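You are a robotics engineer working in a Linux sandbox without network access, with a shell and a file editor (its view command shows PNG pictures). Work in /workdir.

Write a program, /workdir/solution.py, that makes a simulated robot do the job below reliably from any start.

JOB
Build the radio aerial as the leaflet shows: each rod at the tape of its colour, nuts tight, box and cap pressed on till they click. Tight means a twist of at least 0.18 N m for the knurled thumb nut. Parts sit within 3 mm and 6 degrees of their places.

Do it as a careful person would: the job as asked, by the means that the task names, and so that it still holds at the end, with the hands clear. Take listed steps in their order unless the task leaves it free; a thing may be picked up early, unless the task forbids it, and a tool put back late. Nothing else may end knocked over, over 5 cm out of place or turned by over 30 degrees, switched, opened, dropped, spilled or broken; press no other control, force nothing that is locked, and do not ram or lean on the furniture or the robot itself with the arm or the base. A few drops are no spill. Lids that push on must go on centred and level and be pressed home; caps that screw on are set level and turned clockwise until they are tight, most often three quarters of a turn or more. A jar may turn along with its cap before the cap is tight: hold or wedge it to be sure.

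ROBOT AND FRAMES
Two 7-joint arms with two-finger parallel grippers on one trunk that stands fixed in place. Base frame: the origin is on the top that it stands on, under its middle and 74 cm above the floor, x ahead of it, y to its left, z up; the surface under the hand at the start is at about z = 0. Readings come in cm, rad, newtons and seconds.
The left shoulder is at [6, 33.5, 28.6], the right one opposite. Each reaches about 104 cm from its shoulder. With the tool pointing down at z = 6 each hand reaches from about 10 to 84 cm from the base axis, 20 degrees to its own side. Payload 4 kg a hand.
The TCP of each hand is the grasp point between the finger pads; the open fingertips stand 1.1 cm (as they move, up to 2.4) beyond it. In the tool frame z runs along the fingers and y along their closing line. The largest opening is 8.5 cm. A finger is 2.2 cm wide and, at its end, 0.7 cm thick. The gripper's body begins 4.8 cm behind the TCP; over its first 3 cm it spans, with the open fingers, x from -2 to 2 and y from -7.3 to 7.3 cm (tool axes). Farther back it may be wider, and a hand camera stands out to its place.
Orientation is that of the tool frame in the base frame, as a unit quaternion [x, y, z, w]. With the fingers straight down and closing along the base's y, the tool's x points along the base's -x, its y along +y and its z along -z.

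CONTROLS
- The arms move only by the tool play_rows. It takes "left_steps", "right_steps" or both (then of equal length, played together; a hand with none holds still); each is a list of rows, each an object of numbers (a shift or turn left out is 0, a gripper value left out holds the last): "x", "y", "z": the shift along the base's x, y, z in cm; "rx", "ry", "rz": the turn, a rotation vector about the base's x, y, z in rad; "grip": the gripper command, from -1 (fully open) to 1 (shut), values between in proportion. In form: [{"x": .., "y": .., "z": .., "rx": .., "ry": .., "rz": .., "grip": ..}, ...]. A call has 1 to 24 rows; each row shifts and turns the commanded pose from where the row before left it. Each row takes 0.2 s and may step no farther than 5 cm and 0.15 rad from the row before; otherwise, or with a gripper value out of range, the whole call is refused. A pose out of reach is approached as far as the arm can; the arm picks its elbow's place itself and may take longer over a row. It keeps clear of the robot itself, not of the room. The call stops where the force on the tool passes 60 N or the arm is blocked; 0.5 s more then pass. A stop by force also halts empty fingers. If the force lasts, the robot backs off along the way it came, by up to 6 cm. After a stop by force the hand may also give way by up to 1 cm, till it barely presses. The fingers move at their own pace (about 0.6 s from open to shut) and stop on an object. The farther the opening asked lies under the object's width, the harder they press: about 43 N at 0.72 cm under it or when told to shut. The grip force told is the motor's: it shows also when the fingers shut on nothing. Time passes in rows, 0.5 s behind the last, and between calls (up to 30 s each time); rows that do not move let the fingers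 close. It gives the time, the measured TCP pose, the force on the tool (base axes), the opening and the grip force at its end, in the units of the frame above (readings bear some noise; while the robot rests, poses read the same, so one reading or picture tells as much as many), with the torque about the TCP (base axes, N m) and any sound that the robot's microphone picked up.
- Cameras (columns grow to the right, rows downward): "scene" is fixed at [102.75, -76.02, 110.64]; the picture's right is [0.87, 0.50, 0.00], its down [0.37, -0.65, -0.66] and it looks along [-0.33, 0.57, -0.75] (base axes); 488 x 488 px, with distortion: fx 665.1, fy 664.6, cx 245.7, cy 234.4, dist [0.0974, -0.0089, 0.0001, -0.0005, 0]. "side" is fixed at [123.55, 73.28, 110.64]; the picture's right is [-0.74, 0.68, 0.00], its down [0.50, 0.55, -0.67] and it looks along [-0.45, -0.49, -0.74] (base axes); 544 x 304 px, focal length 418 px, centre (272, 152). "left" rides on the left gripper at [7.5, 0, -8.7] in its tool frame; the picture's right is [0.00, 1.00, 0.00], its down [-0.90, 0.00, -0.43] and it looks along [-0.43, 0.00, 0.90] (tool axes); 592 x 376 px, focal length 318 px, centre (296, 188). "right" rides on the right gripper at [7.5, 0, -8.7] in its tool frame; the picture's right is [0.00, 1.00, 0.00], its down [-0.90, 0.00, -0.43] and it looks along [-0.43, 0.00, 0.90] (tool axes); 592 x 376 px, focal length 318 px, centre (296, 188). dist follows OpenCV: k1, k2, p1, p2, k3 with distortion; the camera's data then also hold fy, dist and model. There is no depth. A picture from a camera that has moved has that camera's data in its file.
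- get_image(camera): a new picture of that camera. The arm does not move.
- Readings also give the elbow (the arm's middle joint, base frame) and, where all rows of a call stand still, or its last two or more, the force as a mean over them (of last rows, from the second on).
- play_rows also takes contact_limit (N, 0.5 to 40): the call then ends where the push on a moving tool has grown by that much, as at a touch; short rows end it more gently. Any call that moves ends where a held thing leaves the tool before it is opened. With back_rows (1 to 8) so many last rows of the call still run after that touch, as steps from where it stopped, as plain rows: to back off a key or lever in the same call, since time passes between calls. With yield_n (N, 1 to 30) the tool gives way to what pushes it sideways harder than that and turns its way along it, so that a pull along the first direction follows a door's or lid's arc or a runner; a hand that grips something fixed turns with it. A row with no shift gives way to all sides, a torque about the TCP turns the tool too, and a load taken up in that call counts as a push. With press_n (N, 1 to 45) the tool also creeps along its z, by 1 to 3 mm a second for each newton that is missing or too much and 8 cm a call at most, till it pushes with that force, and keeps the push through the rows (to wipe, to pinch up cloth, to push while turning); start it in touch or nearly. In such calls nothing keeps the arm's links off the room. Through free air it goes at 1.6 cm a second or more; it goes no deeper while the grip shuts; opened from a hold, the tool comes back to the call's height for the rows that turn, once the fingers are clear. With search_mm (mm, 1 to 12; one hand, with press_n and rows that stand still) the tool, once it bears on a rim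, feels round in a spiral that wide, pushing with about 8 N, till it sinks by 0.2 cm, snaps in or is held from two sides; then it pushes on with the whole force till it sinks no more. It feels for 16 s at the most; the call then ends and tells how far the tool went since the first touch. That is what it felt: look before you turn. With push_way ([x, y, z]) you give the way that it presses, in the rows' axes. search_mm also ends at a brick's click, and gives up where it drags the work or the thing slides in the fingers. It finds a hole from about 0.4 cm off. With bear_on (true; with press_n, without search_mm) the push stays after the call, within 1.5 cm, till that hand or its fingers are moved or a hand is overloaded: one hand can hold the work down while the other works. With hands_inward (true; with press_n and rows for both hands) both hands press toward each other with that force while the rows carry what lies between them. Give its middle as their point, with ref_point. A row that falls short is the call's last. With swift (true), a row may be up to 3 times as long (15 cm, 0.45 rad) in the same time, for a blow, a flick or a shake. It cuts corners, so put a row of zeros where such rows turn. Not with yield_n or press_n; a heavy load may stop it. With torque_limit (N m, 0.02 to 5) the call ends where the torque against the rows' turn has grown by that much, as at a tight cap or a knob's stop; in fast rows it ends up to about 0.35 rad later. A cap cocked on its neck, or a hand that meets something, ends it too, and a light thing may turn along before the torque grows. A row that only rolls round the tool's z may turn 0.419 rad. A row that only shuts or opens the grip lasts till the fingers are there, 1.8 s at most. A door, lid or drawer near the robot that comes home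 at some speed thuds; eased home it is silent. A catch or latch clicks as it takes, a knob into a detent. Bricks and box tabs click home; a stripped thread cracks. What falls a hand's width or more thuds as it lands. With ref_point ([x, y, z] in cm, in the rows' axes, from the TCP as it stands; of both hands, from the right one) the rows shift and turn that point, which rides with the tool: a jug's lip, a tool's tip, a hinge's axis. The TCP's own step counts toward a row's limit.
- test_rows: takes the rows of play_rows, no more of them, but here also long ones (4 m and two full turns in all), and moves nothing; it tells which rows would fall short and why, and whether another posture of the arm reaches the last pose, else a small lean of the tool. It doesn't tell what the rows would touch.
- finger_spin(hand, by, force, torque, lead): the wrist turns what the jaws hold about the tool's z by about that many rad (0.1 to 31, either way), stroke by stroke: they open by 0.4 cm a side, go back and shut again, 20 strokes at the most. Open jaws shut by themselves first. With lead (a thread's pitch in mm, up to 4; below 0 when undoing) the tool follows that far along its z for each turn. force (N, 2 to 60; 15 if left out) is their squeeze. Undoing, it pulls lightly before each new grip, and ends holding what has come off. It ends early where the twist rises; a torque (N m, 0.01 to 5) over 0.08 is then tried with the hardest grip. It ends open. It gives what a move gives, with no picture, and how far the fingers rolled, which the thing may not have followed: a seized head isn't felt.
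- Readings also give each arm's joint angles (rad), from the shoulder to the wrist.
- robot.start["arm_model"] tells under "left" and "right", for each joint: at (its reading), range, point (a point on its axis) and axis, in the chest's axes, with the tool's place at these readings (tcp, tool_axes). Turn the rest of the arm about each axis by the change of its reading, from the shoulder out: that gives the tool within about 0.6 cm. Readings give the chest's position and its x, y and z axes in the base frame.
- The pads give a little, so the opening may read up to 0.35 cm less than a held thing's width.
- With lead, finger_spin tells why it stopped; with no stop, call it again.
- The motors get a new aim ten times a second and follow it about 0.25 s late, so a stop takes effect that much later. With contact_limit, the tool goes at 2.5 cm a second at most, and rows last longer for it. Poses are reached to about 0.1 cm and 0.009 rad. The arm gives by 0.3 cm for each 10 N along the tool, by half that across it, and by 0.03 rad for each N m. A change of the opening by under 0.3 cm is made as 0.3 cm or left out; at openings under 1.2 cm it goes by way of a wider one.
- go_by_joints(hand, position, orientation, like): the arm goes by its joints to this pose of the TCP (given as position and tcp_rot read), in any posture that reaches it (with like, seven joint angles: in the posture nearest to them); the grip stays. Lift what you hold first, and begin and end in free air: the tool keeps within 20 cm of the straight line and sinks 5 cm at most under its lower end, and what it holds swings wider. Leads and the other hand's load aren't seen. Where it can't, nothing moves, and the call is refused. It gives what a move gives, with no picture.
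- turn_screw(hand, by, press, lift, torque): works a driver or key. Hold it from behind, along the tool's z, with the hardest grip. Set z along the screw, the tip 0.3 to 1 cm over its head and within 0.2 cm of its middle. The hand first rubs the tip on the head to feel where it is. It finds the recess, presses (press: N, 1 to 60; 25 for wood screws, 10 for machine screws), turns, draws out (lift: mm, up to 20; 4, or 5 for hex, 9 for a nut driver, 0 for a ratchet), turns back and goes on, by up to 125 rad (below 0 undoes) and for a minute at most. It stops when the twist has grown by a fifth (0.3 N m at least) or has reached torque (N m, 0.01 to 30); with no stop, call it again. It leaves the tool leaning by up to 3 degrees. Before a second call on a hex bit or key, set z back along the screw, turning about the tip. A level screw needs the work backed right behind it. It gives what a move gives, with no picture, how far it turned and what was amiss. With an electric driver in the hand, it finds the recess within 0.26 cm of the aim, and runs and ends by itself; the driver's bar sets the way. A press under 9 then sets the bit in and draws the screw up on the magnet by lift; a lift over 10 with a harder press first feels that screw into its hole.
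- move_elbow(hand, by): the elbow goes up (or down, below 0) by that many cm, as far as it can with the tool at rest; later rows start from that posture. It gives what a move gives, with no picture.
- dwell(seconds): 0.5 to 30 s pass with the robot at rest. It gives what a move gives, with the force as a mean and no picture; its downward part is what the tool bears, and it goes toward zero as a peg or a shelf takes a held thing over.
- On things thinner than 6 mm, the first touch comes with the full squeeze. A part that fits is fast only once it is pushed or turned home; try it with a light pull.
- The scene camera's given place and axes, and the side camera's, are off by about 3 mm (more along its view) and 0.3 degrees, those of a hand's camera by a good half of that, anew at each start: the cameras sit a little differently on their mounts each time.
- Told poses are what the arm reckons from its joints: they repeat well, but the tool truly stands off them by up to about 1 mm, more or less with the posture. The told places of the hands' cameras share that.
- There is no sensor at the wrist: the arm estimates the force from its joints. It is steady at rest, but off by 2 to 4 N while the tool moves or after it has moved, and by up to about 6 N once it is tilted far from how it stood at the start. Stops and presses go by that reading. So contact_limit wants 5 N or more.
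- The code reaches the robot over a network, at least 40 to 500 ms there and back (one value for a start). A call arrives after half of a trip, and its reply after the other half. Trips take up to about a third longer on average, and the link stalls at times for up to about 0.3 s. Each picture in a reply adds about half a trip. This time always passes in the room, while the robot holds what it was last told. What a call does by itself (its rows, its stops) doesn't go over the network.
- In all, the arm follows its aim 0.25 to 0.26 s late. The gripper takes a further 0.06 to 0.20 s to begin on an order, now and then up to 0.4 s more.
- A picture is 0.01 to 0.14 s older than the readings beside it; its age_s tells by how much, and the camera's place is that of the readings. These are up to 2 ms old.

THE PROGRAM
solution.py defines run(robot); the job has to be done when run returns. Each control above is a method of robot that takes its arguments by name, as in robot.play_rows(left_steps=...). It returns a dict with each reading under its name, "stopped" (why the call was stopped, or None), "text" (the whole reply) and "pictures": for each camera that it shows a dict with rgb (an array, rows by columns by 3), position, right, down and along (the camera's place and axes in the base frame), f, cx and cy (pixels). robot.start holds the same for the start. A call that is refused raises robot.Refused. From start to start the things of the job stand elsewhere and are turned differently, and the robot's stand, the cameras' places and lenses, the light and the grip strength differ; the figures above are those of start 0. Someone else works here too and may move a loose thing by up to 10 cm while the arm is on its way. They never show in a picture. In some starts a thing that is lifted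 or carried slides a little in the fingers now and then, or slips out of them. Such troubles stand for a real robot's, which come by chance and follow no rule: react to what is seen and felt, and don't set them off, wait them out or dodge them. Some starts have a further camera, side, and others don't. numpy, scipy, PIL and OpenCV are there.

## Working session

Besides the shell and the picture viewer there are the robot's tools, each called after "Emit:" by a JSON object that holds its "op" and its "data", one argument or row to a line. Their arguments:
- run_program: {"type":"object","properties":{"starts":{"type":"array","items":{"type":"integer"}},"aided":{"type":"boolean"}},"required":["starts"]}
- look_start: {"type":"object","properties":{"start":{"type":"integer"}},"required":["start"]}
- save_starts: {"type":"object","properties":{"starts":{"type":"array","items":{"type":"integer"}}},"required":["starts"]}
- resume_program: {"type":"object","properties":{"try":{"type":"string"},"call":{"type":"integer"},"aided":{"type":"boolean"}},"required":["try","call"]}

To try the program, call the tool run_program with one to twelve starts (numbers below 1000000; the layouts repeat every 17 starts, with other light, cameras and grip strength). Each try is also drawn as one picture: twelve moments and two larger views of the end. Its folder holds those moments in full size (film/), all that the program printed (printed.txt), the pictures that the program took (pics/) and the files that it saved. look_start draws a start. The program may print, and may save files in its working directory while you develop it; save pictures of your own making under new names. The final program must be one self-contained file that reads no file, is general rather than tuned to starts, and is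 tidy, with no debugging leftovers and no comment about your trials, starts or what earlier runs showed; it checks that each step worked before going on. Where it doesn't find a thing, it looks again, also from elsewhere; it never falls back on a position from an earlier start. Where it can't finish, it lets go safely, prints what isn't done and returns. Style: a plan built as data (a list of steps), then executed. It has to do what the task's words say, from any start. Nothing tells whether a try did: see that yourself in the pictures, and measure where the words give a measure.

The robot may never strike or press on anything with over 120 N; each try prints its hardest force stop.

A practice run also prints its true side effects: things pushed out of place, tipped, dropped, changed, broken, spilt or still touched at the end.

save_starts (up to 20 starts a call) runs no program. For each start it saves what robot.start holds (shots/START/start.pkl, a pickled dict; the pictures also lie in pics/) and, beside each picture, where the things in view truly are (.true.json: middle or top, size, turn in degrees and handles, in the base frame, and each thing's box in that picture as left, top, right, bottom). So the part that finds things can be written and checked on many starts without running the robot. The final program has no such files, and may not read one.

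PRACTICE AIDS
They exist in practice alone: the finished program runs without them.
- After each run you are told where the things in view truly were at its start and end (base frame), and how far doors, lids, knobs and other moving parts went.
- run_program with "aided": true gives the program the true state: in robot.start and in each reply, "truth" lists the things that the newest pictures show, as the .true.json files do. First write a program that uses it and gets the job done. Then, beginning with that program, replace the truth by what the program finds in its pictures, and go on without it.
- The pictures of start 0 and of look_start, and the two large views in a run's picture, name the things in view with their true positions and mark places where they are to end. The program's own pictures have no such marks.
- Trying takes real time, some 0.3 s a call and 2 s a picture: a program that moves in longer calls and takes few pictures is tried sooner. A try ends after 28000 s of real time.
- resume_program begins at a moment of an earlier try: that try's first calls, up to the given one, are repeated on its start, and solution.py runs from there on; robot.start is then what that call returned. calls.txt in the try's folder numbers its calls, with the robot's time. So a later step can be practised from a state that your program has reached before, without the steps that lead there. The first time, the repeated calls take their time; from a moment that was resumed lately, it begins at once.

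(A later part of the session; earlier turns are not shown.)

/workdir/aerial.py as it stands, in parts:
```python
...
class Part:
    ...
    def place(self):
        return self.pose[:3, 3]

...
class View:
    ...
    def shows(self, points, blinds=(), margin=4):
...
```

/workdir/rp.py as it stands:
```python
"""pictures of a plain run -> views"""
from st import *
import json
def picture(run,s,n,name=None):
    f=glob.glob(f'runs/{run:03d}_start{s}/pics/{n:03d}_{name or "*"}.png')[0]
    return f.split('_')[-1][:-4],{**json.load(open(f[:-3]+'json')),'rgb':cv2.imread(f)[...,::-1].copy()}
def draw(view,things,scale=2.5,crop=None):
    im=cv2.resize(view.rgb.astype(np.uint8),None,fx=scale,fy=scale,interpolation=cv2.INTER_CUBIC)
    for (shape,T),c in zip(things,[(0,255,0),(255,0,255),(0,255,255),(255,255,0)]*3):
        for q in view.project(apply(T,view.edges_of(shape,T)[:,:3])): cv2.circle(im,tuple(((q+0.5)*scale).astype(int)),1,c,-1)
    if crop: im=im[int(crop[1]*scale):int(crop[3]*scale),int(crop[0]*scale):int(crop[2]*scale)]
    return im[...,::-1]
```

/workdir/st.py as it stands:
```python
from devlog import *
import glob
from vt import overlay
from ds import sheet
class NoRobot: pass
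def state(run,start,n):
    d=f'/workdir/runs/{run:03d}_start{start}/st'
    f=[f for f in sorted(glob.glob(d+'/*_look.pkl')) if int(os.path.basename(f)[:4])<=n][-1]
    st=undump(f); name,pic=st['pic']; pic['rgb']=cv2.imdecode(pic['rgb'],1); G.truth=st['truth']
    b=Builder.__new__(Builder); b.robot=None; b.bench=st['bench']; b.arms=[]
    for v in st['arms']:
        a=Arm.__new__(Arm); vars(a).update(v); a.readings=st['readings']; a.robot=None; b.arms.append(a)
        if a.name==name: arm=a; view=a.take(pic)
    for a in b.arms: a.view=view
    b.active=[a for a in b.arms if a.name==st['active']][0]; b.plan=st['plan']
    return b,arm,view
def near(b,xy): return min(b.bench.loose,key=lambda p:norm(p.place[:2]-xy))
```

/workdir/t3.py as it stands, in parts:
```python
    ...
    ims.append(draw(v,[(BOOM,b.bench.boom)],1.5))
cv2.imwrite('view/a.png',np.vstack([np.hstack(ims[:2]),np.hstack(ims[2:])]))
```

Emit:
{"op": "run_program", "data": {
  "starts": [50,51,52,53,55,56],
  "aided": true
}}

```text
start 50: the program ran to its end; ended at 774 s after 493 calls; force stops 0; side effects: none; picture: runs/027_start50/film.png
truly, at the start (base frame, cm): rod saddle middle [69.5, 2.8, 2.0], turned -70.0 degrees; red-tipped rod middle [58.0, 43.0, 2.6], turned 90.0 degrees; rod saddle middle [71.4, -13.3, 2.0], turned 77.0 degrees; yellow-tipped rod middle [58.0, 33.4, 2.6], turned 90.0 degrees; rod saddle middle [72.5, -32.9, 2.0], turned 99.0 degrees; green-tipped rod middle [58.0, 47.8, 2.6], turned 90.0 degrees; rod saddle middle [44.6, -19.9, 2.0], turned 178.0 degrees; blue-tipped rod middle [58.0, 38.2, 2.6], turned 90.0 degrees; knurled thumb nut middle [65.5, -22.9, 1.6], turned 76.0 degrees; knurled thumb nut middle [63.1, -14.6, 1.6],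 turned -23.0 degrees; knurled thumb nut middle [54.5, -25.5, 1.6], turned 90.0 degrees; knurled thumb nut middle [28.5, -14.8, 0.7], turned -66.0 degrees; feed box middle [53.0, -31.5, 3.4], turned 90.0 degrees; weather cap middle [61.3, -31.0, 1.9], turned 69.0 degrees; aerial leaflet middle [28.8, 15.0, 13.3], turned 88.0 degrees; aerial boom middle [58.0, 8.0, 5.3], turned 90.0 degrees
truly, at the end (base frame, cm): rod saddle middle [58.1, 24.8, 4.8], turned -90.0 degrees; red-tipped rod middle [58.1, -9.2, 5.8], turned 90.0 degrees; rod saddle middle [58.1, 12.8, 4.8], turned 89.0 degrees; yellow-tipped rod middle [58.1, 0.8, 5.8], turned -91.0 degrees; rod saddle middle [58.1, -9.2, 4.8], turned 90.0 degrees; green-tipped rod middle [58.1, 12.8, 5.8], turned 89.0 degrees; rod saddle middle [58.1, 0.9, 4.8], turned 90.0 degrees; blue-tipped rod middle [58.0, 24.8, 5.8], turned 89.0 degrees; knurled thumb nut middle [58.0, -9.1, 7.6], turned 77.0 degrees; knurled thumb nut middle [58.1, 12.9, 7.6], turned -22.0 degrees; knurled thumb nut middle [58.1, 24.9, 7.6], turned 107.0 degrees; knurled thumb nut middle [58.0, 0.9, 7.6], turned -62.0 degrees; feed box middle [58.1, 6.9, 6.2], turned 90.0 degrees; weather cap middle [58.1, 6.9, 8.3], turned 78.0 degrees; jar of marmalade middle [9.0, 55.0, 17.0], turned -10.0 degrees
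The aerial is built.

start 51: the program ran to its end; ended at 1069 s after 687 calls; force stops 0; side effects: ae nut3 on the floor; picture: runs/027_start51/film.png
truly, at the start (base frame, cm): rod saddle middle [72.6, -8.0, 2.0], turned -23.0 degrees; red-tipped rod middle [58.0, 43.0, 2.6], turned 90.0 degrees; rod saddle middle [59.2, -35.3, 1.6], turned -174.0 degrees; yellow-tipped rod middle [58.0, 33.4, 2.6], turned 90.0 degrees; rod saddle middle [73.6, -21.3, 2.0], turned 15.0 degrees; green-tipped rod middle [58.0, 47.8, 2.6], turned 90.0 degrees; rod saddle middle [45.1, 5.9, 2.0], turned -22.0 degrees; blue-tipped rod middle [58.0, 38.2, 2.6], turned 90.0 degrees; knurled thumb nut middle [66.8, -23.4, 1.6], turned 2.0 degrees; knurled thumb nut middle [57.6, -24.3, 1.6], turned 46.0 degrees; knurled thumb nut middle [52.2, -25.2, 1.6], turned -89.0 degrees; knurled thumb nut middle [30.9, -21.2, 0.7], turned -47.0 degrees; feed box middle [53.0, -31.5, 3.4], turned 90.0 degrees; weather cap middle [60.3, -30.0, 1.9], turned -145.0 degrees; aerial leaflet middle [31.1, 15.6, 13.3], turned 89.0 degrees; aerial boom middle [58.0, 8.0, 5.3], turned 90.0 degrees
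truly, at the end (base frame, cm): rod saddle middle [58.1, 1.0, 4.8], turned -90.0 degrees; red-tipped rod middle [58.0, -9.0, 5.8], turned 89.0 degrees; rod saddle middle [58.0, -9.0, 4.8], turned -90.0 degrees; yellow-tipped rod middle [58.0, 1.0, 5.8], turned -90.0 degrees; rod saddle middle [58.0, 24.9, 4.8], turned 89.0 degrees; green-tipped rod middle [58.1, 13.0, 5.8], turned 89.0 degrees; rod saddle middle [58.1, 13.0, 4.8], turned -90.0 degrees; blue-tipped rod middle [58.1, 25.0, 5.8], turned 89.0 degrees; knurled thumb nut middle [58.0, 25.0, 7.6], turned -4.0 degrees; knurled thumb nut middle [58.0, -9.0, 7.6], turned 50.0 degrees; knurled thumb nut middle [58.0, 1.0, 7.0], turned 95.0 degrees; knurled thumb nut middle [188.6, -227.4, -72.7], turned 85.0 degrees; feed box middle [58.0, 7.0, 6.2], turned -90.0 degrees; weather cap middle [58.0, 7.0, 8.3], turned -160.0 degrees; jar of marmalade middle [9.0, 55.0, 17.0], turned -10.0 degrees
The aerial is built.

start 52: the program ran to its end; ended at 1486 s after 621 calls; force stops 0; side effects: none; picture: runs/027_start52/film.png
truly, at the start (base frame, cm): rod saddle middle [39.8, -29.5, 2.0], turned 28.0 degrees; red-tipped rod middle [78.5, 17.7, 2.6], turned 45.0 degrees; rod saddle middle [40.9, -11.5, 2.0], turned 174.0 degrees; yellow-tipped rod middle [71.7, 10.9, 2.6], turned 45.0 degrees; rod saddle middle [35.0, -43.6, 2.0], turned 26.0 degrees; green-tipped rod middle [81.9, 21.1, 2.6], turned 45.0 degrees; rod saddle middle [21.4, -15.8, 1.6], turned 16.0 degrees; blue-tipped rod middle [75.1, 14.3, 2.6], turned 45.0 degrees; knurled thumb nut middle [44.8, -26.9, 1.6], turned -4.0 degrees; knurled thumb nut middle [33.4, -35.7, 1.6], turned 161.0 degrees; knurled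 thumb nut middle [33.7, -27.6, 1.6], turned -15.0 degrees; knurled thumb nut middle [18.7, -20.4, 1.6], turned 160.0 degrees; feed box middle [24.2, -36.1, 2.7], turned -147.0 degrees; weather cap middle [29.3, -38.5, 1.9], turned 45.0 degrees; aerial leaflet middle [35.7, 15.9, 13.3], turned 46.0 degrees; aerial boom middle [53.7, -7.1, 5.3], turned 45.0 degrees
truly, at the end (base frame, cm): rod saddle middle [57.4, -3.5, 4.8], turned 45.0 degrees; red-tipped rod middle [41.8, -18.9, 5.8], turned 48.0 degrees; rod saddle middle [65.8, 5.0, 4.8], turned -135.0 degrees; yellow-tipped rod middle [48.9, -11.9, 5.8], turned 45.0 degrees; rod saddle middle [41.9, -19.0, 4.8], turned 47.0 degrees; green-tipped rod middle [57.4, -3.5, 5.8], turned 45.0 degrees; rod saddle middle [49.0, -11.9, 4.8], turned 46.0 degrees; blue-tipped rod middle [65.8, 4.9, 5.8], turned 45.0 degrees; knurled thumb nut middle [72.9, -9.9, 1.6], turned -60.0 degrees; knurled thumb nut middle [48.9, -11.9, 7.6], turned -179.0 degrees; knurled thumb nut middle [62.7, -17.1, 1.6], turned -113.0 degrees; knurled thumb nut middle [41.8, -19.0, 7.6], turned 177.0 degrees; feed box middle [43.6, -23.5, 2.9], turned 135.0 degrees; weather cap middle [29.3, -38.5, 1.9], turned 45.0 degrees; jar of marmalade middle [52.3, 60.8, 17.0], turned -55.0 degrees; jar of rosella jam middle [45.3, 67.9, 17.0], turned -55.0 degrees
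GAVE UP thumb nut on the blue rod no hand can take the nut
GAVE UP feed box no hand can take the box
Not done (no hand can take the box): feed box, weather cap.

start 53: the program ran to its end; ended at 928 s after 557 calls; force stops 0; side effects: none; picture: runs/027_start53/film.png
truly, at the start (base frame, cm): rod saddle middle [61.5, -10.1, 2.0], turned 120.0 degrees; red-tipped rod middle [58.0, 53.0, 2.6], turned 90.0 degrees; rod saddle middle [67.8, 3.0, 2.0], turned 69.0 degrees; yellow-tipped rod middle [58.0, 43.4, 2.6], turned 90.0 degrees; rod saddle middle [73.6, 3.3, 1.6], turned 99.0 degrees; green-tipped rod middle [58.0, 57.8, 2.6], turned 90.0 degrees; rod saddle middle [50.6, -3.5, 2.0], turned 92.0 degrees; blue-tipped rod middle [58.0, 48.2, 2.6], turned 90.0 degrees; knurled thumb nut middle [70.0, -9.2, 1.6], turned 64.0 degrees; knurled thumb nut middle [61.5, -15.5, 1.6], turned 90.0 degrees; knurled thumb nut middle [53.7, -11.4, 1.6], turned -7.0 degrees; knurled thumb nut middle [36.4, -13.7, 0.7], turned -113.0 degrees; feed box middle [53.3, -20.5, 2.7], turned -80.0 degrees; weather cap middle [65.6, -21.6, 1.9], turned 45.0 degrees; aerial leaflet middle [28.2, 24.4, 13.3], turned 92.0 degrees; aerial boom middle [58.0, 18.0, 5.3], turned 90.0 degrees
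truly, at the end (base frame, cm): rod saddle middle [58.1, 23.0, 4.8], turned 90.0 degrees; red-tipped rod middle [58.0, 1.0, 5.8], turned 90.0 degrees; rod saddle middle [58.1, 10.9, 4.8], turned 90.0 degrees; yellow-tipped rod middle [58.0, 10.9, 5.8], turned 90.0 degrees; rod saddle middle [58.1, 34.9, 4.8], turned 90.0 degrees; green-tipped rod middle [58.0, 22.9, 5.8], turned 90.0 degrees; rod saddle middle [58.0, 1.0, 4.8], turned 90.0 degrees; blue-tipped rod middle [58.0, 34.9, 5.8], turned 90.0 degrees; knurled thumb nut middle [58.1, 23.0, 7.6], turned 69.0 degrees; knurled thumb nut middle [58.0, 1.0, 7.6], turned 94.0 degrees; knurled thumb nut middle [58.1, 35.0, 7.6], turned -15.0 degrees; knurled thumb nut middle [58.0, 11.0, 7.6], turned -106.0 degrees; feed box middle [58.1, 17.0, 6.2], turned -89.0 degrees; weather cap middle [58.1, 17.0, 8.3], turned 49.0 degrees; aerial leaflet middle [28.2, 24.5, 13.3], turned 92.0 degrees; jar of marmalade middle [9.0, 65.0, 17.0], turned -10.0 degrees
The aerial is built.

start 55: the program ran to its end; ended at 1137 s after 640 calls; force stops 0; side effects: none; picture: runs/027_start55/film.png
truly, at the start (base frame, cm): rod saddle middle [58.6, -34.6, 1.6], turned -15.0 degrees; red-tipped rod middle [58.0, 43.0, 2.6], turned 90.0 degrees; rod saddle middle [75.1, -26.7, 1.6], turned -178.0 degrees; yellow-tipped rod middle [58.0, 33.4, 2.6], turned 90.0 degrees; rod saddle middle [70.4, -16.6, 2.0], turned -6.0 degrees; green-tipped rod middle [58.0, 47.8, 2.6], turned 90.0 degrees; rod saddle middle [34.3, -27.8, 1.1], turned 37.0 degrees; blue-tipped rod middle [58.0, 38.2, 2.6], turned 90.0 degrees; knurled thumb nut middle [65.0, -20.9, 1.6], turned -90.0 degrees; knurled thumb nut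 middle [59.2, -25.5, 1.6], turned 54.0 degrees; knurled thumb nut middle [55.9, -20.1, 1.6], turned 132.0 degrees; knurled thumb nut middle [48.0, -22.4, 1.6], turned 160.0 degrees; feed box middle [52.6, -34.2, 2.7], turned -5.0 degrees; weather cap middle [63.0, -31.5, 1.9], turned 90.0 degrees; aerial leaflet middle [29.6, 11.3, 13.3], turned 92.0 degrees; aerial boom middle [58.0, 8.0, 5.3], turned 90.0 degrees
truly, at the end (base frame, cm): rod saddle middle [58.1, -8.8, 4.8], turned -90.0 degrees; red-tipped rod middle [58.1, -8.9, 5.8], turned 90.0 degrees; rod saddle middle [58.1, 25.2, 4.8], turned 90.0 degrees; yellow-tipped rod middle [58.1, 1.1, 5.8], turned 90.0 degrees; rod saddle middle [58.1, 13.2, 4.8], turned -90.0 degrees; green-tipped rod middle [58.1, 13.2, 5.8], turned 89.0 degrees; rod saddle middle [58.1, 1.1, 4.8], turned 90.0 degrees; blue-tipped rod middle [58.1, 25.2, 5.8], turned 91.0 degrees; knurled thumb nut middle [58.1, 25.1, 7.6], turned 126.0 degrees; knurled thumb nut middle [58.1, -8.9, 7.6], turned 51.0 degrees; knurled thumb nut middle [58.1, 1.2, 7.6], turned 134.0 degrees; knurled thumb nut middle [58.1, 13.1, 7.6], turned 160.0 degrees; feed box middle [58.1, 7.1, 6.2], turned -90.0 degrees; weather cap middle [58.1, 7.1, 8.3], turned 95.0 degrees; jar of marmalade middle [9.0, 55.0, 17.0], turned -10.0 degrees
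The aerial is built.

start 56: the program ran to its end; ended at 595 s after 298 calls; force stops 0; side effects: none; picture: runs/027_start56/film.png
truly, at the start (base frame, cm): rod saddle middle [61.1, -37.3, 2.0], turned -129.0 degrees; red-tipped rod middle [48.0, 38.0, 2.6], turned 90.0 degrees; rod saddle middle [58.0, 0.6, 2.0], turned 66.0 degrees; yellow-tipped rod middle [48.0, 28.4, 2.6], turned 90.0 degrees; rod saddle middle [62.7, -12.4, 2.0], turned 19.0 degrees; green-tipped rod middle [48.0, 42.8, 2.6], turned 90.0 degrees; rod saddle middle [38.5, -13.7, 2.0], turned -64.0 degrees; blue-tipped rod middle [48.0, 33.2, 2.6], turned 90.0 degrees; knurled thumb nut middle [62.2, -25.6, 1.6], turned 173.0 degrees; knurled thumb nut middle [49.3, -30.2, 1.6], turned -20.0 degrees; knurled thumb nut middle [42.5, -30.1, 1.6], turned -103.0 degrees; knurled thumb nut middle [30.0, -29.7, 0.7], turned 69.0 degrees; feed box middle [38.9, -39.3, 2.7], turned 26.0 degrees; weather cap middle [53.6, -39.4, 1.9], turned -21.0 degrees; aerial boom middle [48.0, 3.0, 5.3], turned 90.0 degrees; aerial board middle [48.0, 3.0, 2.1], turned 90.0 degrees
truly, at the end (base frame, cm): rod saddle middle [48.0, -14.0, 4.8], turned -90.0 degrees; red-tipped rod middle [48.0, 38.0, 2.6], turned 90.0 degrees; rod saddle middle [48.0, 8.0, 4.8], turned 90.0 degrees; yellow-tipped rod middle [48.0, 28.4, 2.6], turned 90.0 degrees; rod saddle middle [48.0, -4.2, 4.8], turned 90.0 degrees; green-tipped rod middle [48.0, 42.8, 2.6], turned 90.0 degrees; rod saddle middle [37.9, 1.8, 2.7], turned 0.0 degrees; blue-tipped rod middle [48.0, 33.2, 2.6], turned 90.0 degrees; knurled thumb nut middle [62.2, -25.6, 1.6], turned 173.0 degrees; knurled thumb nut middle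 [49.3, -30.2, 1.6], turned -20.0 degrees; knurled thumb nut middle [42.5, -30.1, 1.6], turned -103.0 degrees; knurled thumb nut middle [30.0, -29.7, 0.7], turned 69.0 degrees; feed box middle [38.9, -39.3, 2.7], turned 26.0 degrees; weather cap middle [53.6, -39.4, 1.9], turned -21.0 degrees
GAVE UP saddle at the blue tape the saddle is not where it was
Not done (the saddle is not where it was): saddle at the blue tape, red rod, yellow rod, green rod, blue rod, thumb nut on the red rod, thumb nut on the yellow rod, thumb nut on the green rod, thumb nut on the blue rod, feed box, weather cap.
```

```bash
cd /workdir; for s in 50 51 52 53 55 56; do echo == $s; grep "TROUBLE\|DROP\|GAVE\|CRASH\|> push" runs/027_start$s/log.txt | sed 's/ @.*//; s/TROUBLE//; s/ of [0-9]*$//' | awk '{$2=""; print}' | grep -v "slipped" | tr '\n' ';' | cut -c1-1100; echo; done
```

```text
== 50
123  DROP rod 13;180  DROP rod 9;193  the rod lies otherwise than it seemed;198  the rod is not where it was;209  the fingers did not close on the rod as they should;244  DROP rod 5;261  the fingers did not close on the rod as they should;320  DROP nut 4;355  DROP nut 2;460  DROP cap 15;

== 51
54  DROP saddle 7;90  the fingers did not close on the saddle as they should;95  the saddle is not where it was;106  DROP saddle 16;142  DROP saddle 13;204  DROP rod 8;221  the fingers did not close on the rod as they should;352  DROP nut 9;400  DROP nut 23;407  no hand can take the nut;475  the nut is not where it was;492  DROP nut 11;547  the right arm did not get to its goal (out of reach);598  DROP box 18;623  the right arm did not get to its goal (out of reach);

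== 52
33  the fingers did not close on the saddle as they should;38  the saddle is not where it was;122  DROP saddle 11;204  DROP rod 1;243  DROP rod 15;306  DROP nut 2;343  DROP nut 17;379  DROP nut 9;424  the nut is not where it was;429  no hand can take the nut;432  no hand can take the nut;435  > push;454  DROP nut 15;460  > push;470  > push;482  > push;492  > push;492  no hand can take the nut;495  no hand can take the nut;498  > push;508  > push;519  > push;519  no hand can take the nut;523  > push;523  no hand can take the nut;530  the nut is not where it was;535  no hand can take the nut;535  GAVE UP thumb nut on the blue rod no hand can take the nut;548  DROP box 19;556  no hand can take the box;560  > push;560  no hand can take the box;563  > push;563  no hand can take the box;567  the box is not where it was;582  no hand can take the box;585  > push;585  no hand can take the box;588  > push;588  no hand can take the box;592  the box is not where it was;598  no hand can take the box;601  > push;601  no hand can take the box;604  > push;604  no hand can take the box;608  the box i

== 53
31  DROP saddle 11;67  DROP saddle 11;103  DROP saddle 15;112  no hand can take the saddle;115  > push;125  > push;136  the saddle is not where it was;310  DROP rod 2;412  DROP nut 17;524  DROP cap 20;

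== 55
83  DROP saddle 8;119  no hand can take the saddle;122  > push;267  DROP rod 3;307  DROP nut 10;342  DROP nut 5;377  DROP nut 11;417  the fingers did not close on the nut as they should;430  the fingers did not close on the nut as they should;439  the nut lies otherwise than it seemed;444  > push;525  DROP box 13;597  DROP cap 11;

== 56
55  DROP saddle 12;115  no hand can take the saddle;119  > push;131  > push;146  the saddle lies otherwise than it seemed;176  the saddle is not where it was;188  the saddle is not where it was;200  the saddle is not where it was;212  the saddle is not where it was;224  the saddle is not where it was;236  the saddle is not where it was;248  the saddle is not where it was;260  the saddle is not where it was;272  the saddle is not where it was;284  the saddle is not where it was;296  the saddle is not where it was;296  GAVE UP saddle at the blue tape the saddle is not where it was;
```

```bash
cd /workdir && ./L 27 56 140 202 | grep -v "grasp moved\|track\|recover\|view_of" | cut -c1-170; ./L 27 51 488 510 | cut -c1-150 ; ./L 27 51 540 548 c| cut -c1-200;  ./L 27 51 618 624 c| cut -c1-200
```

```text
 142  320.1   refit saddle [42.18  1.85  1.97] yaw 77 tilt 180  (err [-0.12 -0.35 -0.03] true yaw -103.0 tilt 180) share 0.65
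 142  320.1   ~ moved saddle [42.18  1.85  1.97] yaw 77 tilt 180  (err [-0.12 -0.35 -0.03] true yaw -103.0 tilt 180)
 143  320.1 pick right to [37.7   1.72  2.67] saddle [42.18  1.85  1.97] yaw 77 tilt 180  (err [-0.12 -0.35 -0.03] true yaw -103.0 tilt 180) lean 30/60 open 3.6 width 2.6
 146  330.1   refit saddle [42.5   1.84  1.97] yaw 77 tilt 180  (err [ 0.2  -0.36 -0.03] true yaw -103.0 tilt 180) share 0.70
 146  330.1 TROUBLE the saddle lies otherwise than it seemed @ pick < g < advance
 152  341.9   refit saddle [42.06  2.    1.98] yaw 77 tilt 180  (err [-0.24 -0.2  -0.02] true yaw -103.0 tilt 180) share 0.70
 153  341.9 pick right to [37.7   1.72  2.67] saddle [42.06  2.    1.98] yaw 77 tilt 180  (err [-0.24 -0.2  -0.02] true yaw -103.0 tilt 180) lean 30/60 open 3.6 width 2.6
 157  355.3   refit saddle [42.47  1.83  1.97] yaw 77 tilt 180  (err [ 0.17 -0.37 -0.03] true yaw -103.0 tilt 180) share 0.71
 161  363.7  > put_down
 172  388.0   refit saddle [37.66  1.59  2.68] yaw 180 tilt 90  (err [-0.24 -0.21 -0.02] true yaw 0.0 tilt 90) share 0.83
 173  388.0 pick right to [37.7   1.72  1.96] saddle [37.66  1.59  2.68] yaw 180 tilt 90  (err [-0.24 -0.21 -0.02] true yaw 0.0 tilt 90) lean 30/60 open 4.2 width 2.6
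 176  396.0   refit saddle None 
 176  396.0   refit saddle None 
 176  396.0   - gone saddle [37.66  1.59  2.68] yaw 180 tilt 90  (err [-0.24 -0.21 -0.02] true yaw 0.0 tilt 90)
 176  396.0 TROUBLE the saddle is not where it was @ pick < g < advance
 181  404.4   - gone nut [ 49.14 -30.39   1.59] yaw 0 tilt 0  (err [-0.16 -0.19 -0.01] true yaw -20.0 tilt 0)
 181  404.4   + new nut [ 49.13 -29.89   1.6 ] yaw -0 tilt 0  (err [-0.17  0.31 -0.  ] true yaw -20.0 tilt 0)
 181  404.4   + new saddle [37.86  1.73  2.69] yaw -180 tilt 90  (err [-0.04 -0.07 -0.01] true yaw 0.0 tilt 90)
 184  408.6   refit saddle [37.8   1.64  2.68] yaw 180 tilt 90  (err [-0.1  -0.16 -0.02] true yaw 0.0 tilt 90) share 0.81
 185  408.6 pick right to [37.7   1.72  1.96] saddle [37.8   1.64  2.68] yaw 180 tilt 90  (err [-0.1  -0.16 -0.02] true yaw 0.0 tilt 90) lean 30/60 open 4.2 width 2.6
 188  415.3   refit saddle None 
 188  415.3   refit saddle None 
 188  415.3   - gone saddle [37.8   1.64  2.68] yaw 180 tilt 90  (err [-0.1  -0.16 -0.02] true yaw 0.0 tilt 90)
 188  415.3 TROUBLE the saddle is not where it was @ pick < g < advance
 193  423.3   + new saddle [37.86  1.78  2.69] yaw 180 tilt 90  (err [-0.04 -0.02 -0.01] true yaw 0.0 tilt 90)
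 196  427.2   refit saddle [37.79  1.67  2.68] yaw 180 tilt 90  (err [-0.11 -0.13 -0.02] true yaw 0.0 tilt 90) share 0.78
 197  427.2 pick right to [37.7   1.72  1.96] saddle [37.79  1.67  2.68] yaw 180 tilt 90  (err [-0.11 -0.13 -0.02] true yaw 0.0 tilt 90) lean 30/60 open 4.2 width 2.6
 200  433.7   refit saddle None 
 200  433.7   refit saddle None 
 200  433.7   - gone saddle [37.79  1.67  2.68] yaw 180 tilt 90  (err [-0.11 -0.13 -0.02] true yaw 0.0 tilt 90)
 200  433.7 TROUBLE the saddle is not where it was @ pick < g < advance
 488  763.4   refit nut [ 66.73 -23.56   1.6 ] yaw 1 tilt 0  (err [-0.17 -0.06 -0.  ] true yaw 0.0 tilt 0) share 0.77
 492  770.4  > thread_on
 492  770.4 DROP nut 11 of 32
 493  774.3 TROUBLE the nut slipped out of the fingers @ check_hold < follow < travel
 493  774.3  > recover
 498  778.1   refit nut [48.42 -3.25  1.64] yaw 0 tilt 4  (err [-0.08  0.05  0.04] true yaw 12.0 tilt 180) share 0.74
 498  778.1   + new nut [ 50.32 -14.23   1.6 ] yaw -3 tilt 0  (err [-0.08 -0.03 -0.  ] true yaw -2.0 tilt 0)
 499  778.1 pick right final nut [48.42 -3.25  1.64] yaw 0 tilt 4  (err [-0.08  0.05  0.04] true yaw 12.0 tilt 180) lean 4/0 open 4.3 width 2.7
 502  783.0   refit nut [48.34 -3.13  1.64] yaw 1 tilt 4  (err [-0.16  0.17  0.04] true yaw 12.0 tilt 180) share 0.76
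 506  790.0  > thread_on
 508  794.5   grasp moved [ 0.14 -0.    0.  ] [-0.01  0.2   0.  ] nut [57.85 12.9  10.07] yaw -0 tilt 0  (err [-0.15  0.3   0.07] true yaw 11.0 tilt 1
 508  794.5   track True boom [57.88  7.89 -0.01] yaw 90.01 true [58.0, 7.9, 5.3] 90.0 0
 540  835.9    . play_r r 4 {'contact_limit': 6.0} p [58.04 13.48 12.24] F [-2.0, -1.9, 0.5] w 2.6 g 19.6 q7 0.817  
 541  836.9    . play_r r 2 {'contact_limit': 6.0} p [58.03 13.47 11.91] F [-2.3, -0.6, 1.7] w 2.6 g 20.2 q7 0.82  
 542  839.1    . play_r r 8 {'contact_limit': 6.0} p [58.05 13.5  11.15] F [-1.9, -1.3, 2.4] w 2.6 g 20.5 q7 0.82  
 543  840.5    . play_r r 4 {'contact_limit': 6.0} p [58.02 13.51 10.91] F [-1.8, -0.9, 6.6] w 2.6 g 20.9 q7 0.812  
 544  841.6    . play_r r 3 {'contact_limit': 6.0} p [58.04 13.66 10.67] F [-3.6, 1.3, 10.8] w 2.6 g 21.7 q7 0.815  
 545  842.7    . play_r r 2 {'contact_limit': 6.0} p [58.05 13.68 10.63] F [-0.3, 4.8, 11.1] w 2.6 g 20.6 q7 0.815  
 546  844.1    . play_r r 1  p [58.04 13.66 10.61] F [-1.3, -0.5, 2.3] w 3.64 g 0.1 q7 0.813  
 547  845.5    . play_r r 4  p [57.97 13.03 14.17] F [-1.1, 0.7, 1.8] w 3.64 g 0.0 q7 0.819  HEARD thud, thud
 547  845.5 TROUBLE the right arm did not get to its goal (out of reach) @ follow < glide < mount
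 547  845.5  > recover
 547  845.5  > screw
 547  845.5 ==== STEP thumb nut on the blue rod cpu 137
 548  849.9    . play_r r 17  p [ 44.17 -50.67  38.04] F [-2.3, -0.7, 1.8] w 3.64 g 0.0 q7 1.768  
 618  958.1    . play_r r 7  p [ 49.39 -20.31   6.74] F [-1.5, -2.5, 1.1] w 3.6 g 27.1 q7 3.056  
 619  958.1   grasp moved [-0.05 -0.    0.01] [-0.01  0.12 -0.03] box [ 50.   -19.05   6.11] yaw 60 tilt 0  (err [-0.2  -0.05  0.01] true yaw -120.0 tilt 0)
 620  960.6    . play_r r 2  p [ 49.37 -20.3    5.58] F [-1.4, -2.3, 0.5] w 3.6 g 27.0 q7 3.06  
 621  963.2    . play_r r 9 {'contact_limit': 6.0} p [ 49.43 -20.28   4.03] F [-0.8, -2.0, 2.4] w 3.6 g 27.4 q7 3.063 STOP stopped in row 9 (right hand): the force on the tool changed by as much as wa
 622  964.2    . play_r r 1  p [ 49.49 -20.39   4.  ] F [0.0, -2.0, 0.5] w 4.64 g 0.0 q7 3.061  
 623  965.5    . play_r r 4  p [ 47.68 -23.71   6.35] F [-0.8, -1.9, 1.6] w 4.64 g 0.2 q7 3.067  
 623  965.5 TROUBLE the right arm did not get to its goal (out of reach) @ follow < glide < put_down
 623  965.5  > recover
 624  967.3    . play_r r 6  p [ 47.66 -23.75  11.32] F [-1.7, -2.5, 0.1] w 4.64 g 0.1 q7 3.021  
```

```bash
cd /workdir && cat > t5.py <<'E'
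from rp import *
ims=[]
a=list(map(int,sys.argv[1:]))
for run,s,n in zip(a[::3],a[1::3],a[2::3]):
    b,arm,v=state(run,s,n); im=draw(v,[p.solid for p in b.bench.loose if v.shows(p.place[None])[0]],1.25).copy(); cv2.putText(im,f'{s}/{n}',(5,20),0,0.7,(255,0,255),2); ims.append(im)
if len(ims)%2: ims.append(0*ims[0])
cv2.imwrite('view/a.png',np.vstack([np.hstack(ims[i:i+2]) for i in range(0,len(ims),2)]))
E
python3 t5.py 27 56 172 27 56 176 27 52 429 27 52 519 27 52 556 27 51 497
```

```text
(no output)
```

View /workdir/view/a.png

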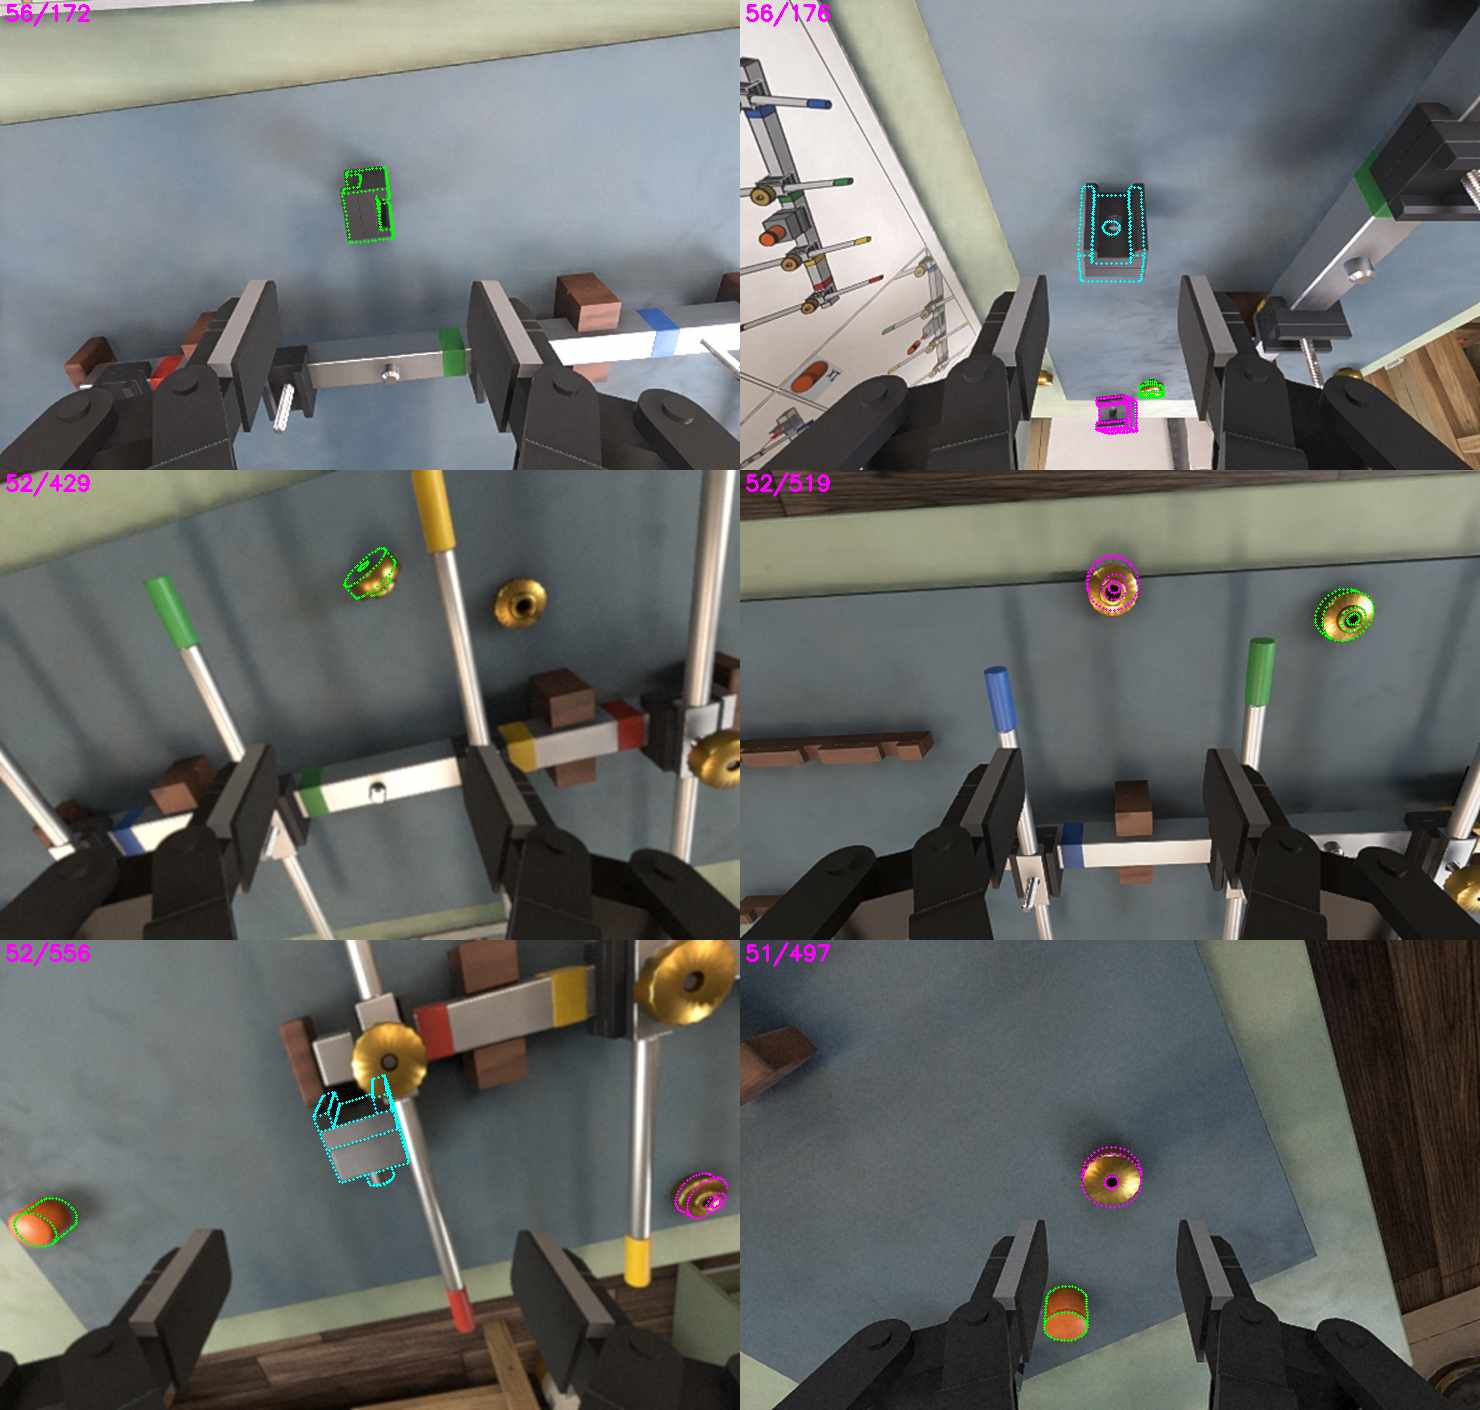

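```bash
cd /workdir && ls && wc -l src/*.py aerial.py && cat mk && cat ed.py && cat build.py
```

```text
F
L
__pycache__
aerial.py
aerial_014.py
build.py
cal1.pkl
cal1.py
cal2.py
collect.py
crop.py
d.py
dbg1.py
dev.py
devlog.py
ds.py
dsx.py
e.py
e1.py
e2.py
e3.py
e4.py
ed.py
ev1.pkl
ev1.py
ev1s.py
ev2.py
ev3.py
exp1.py
falses.py
go.py
joint.py
m0.txt
m1.txt
mk
mock.py
mont.py
ortho.py
padcal.pkl
pics
prof.py
rp.py
runs
shots
show.py
solution.py
src
st.py
start0
stop1.py
stress.py
stress_solution.py
t1.py
t2.out
t2.py
t3.py
t4.pkl
t4.py
t5.py
t6.py
t7.py
t8.py
truth.py
v1.py
v2.py
v3.py
v4.py
v5.py
versions
view
vt.py
w1.py
w2.py
w3.py
x1.py
   207 src/10_geometry.py
   146 src/20_things.py
   185 src/30_fit.py
    73 src/40_find.py
   242 src/45_parts.py
   195 src/50_arm.py
   163 src/60_bench.py
   311 src/70_plan.py
   468 src/80_job.py
  1990 aerial.py
  3980 total
#!/bin/bash
# mk 'args of devlog.run' [extra module]
cat > /workdir/solution.py <<EOT
import os,sys
os.environ["OMP_NUM_THREADS"]=os.environ["OPENBLAS_NUM_THREADS"]="1"
sys.path.insert(0,"/workdir")
import devlog
${2:+import $2}
def run(robot): devlog.run(robot${1:+,$1})
EOT
def sub(p,a,b,n=1):
    p='/workdir/src/'+p; s=open(p).read(); assert s.count(a)>=1,(p,a); assert n==0 or s.count(a)==1,('ambiguous',a); open(p,'w').write(s.replace(a,b))
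def between(p,a,b,new):
    p='/workdir/src/'+p; s=open(p).read(); i=s.index(a); j=s.index(b,i+1) if b else len(s); open(p,'w').write(s[:i]+new+s[j:])
import glob
src=''.join(open(f).read() for f in sorted(glob.glob('/workdir/src/*.py')))
open('/workdir/aerial.py','w').write(src)
```

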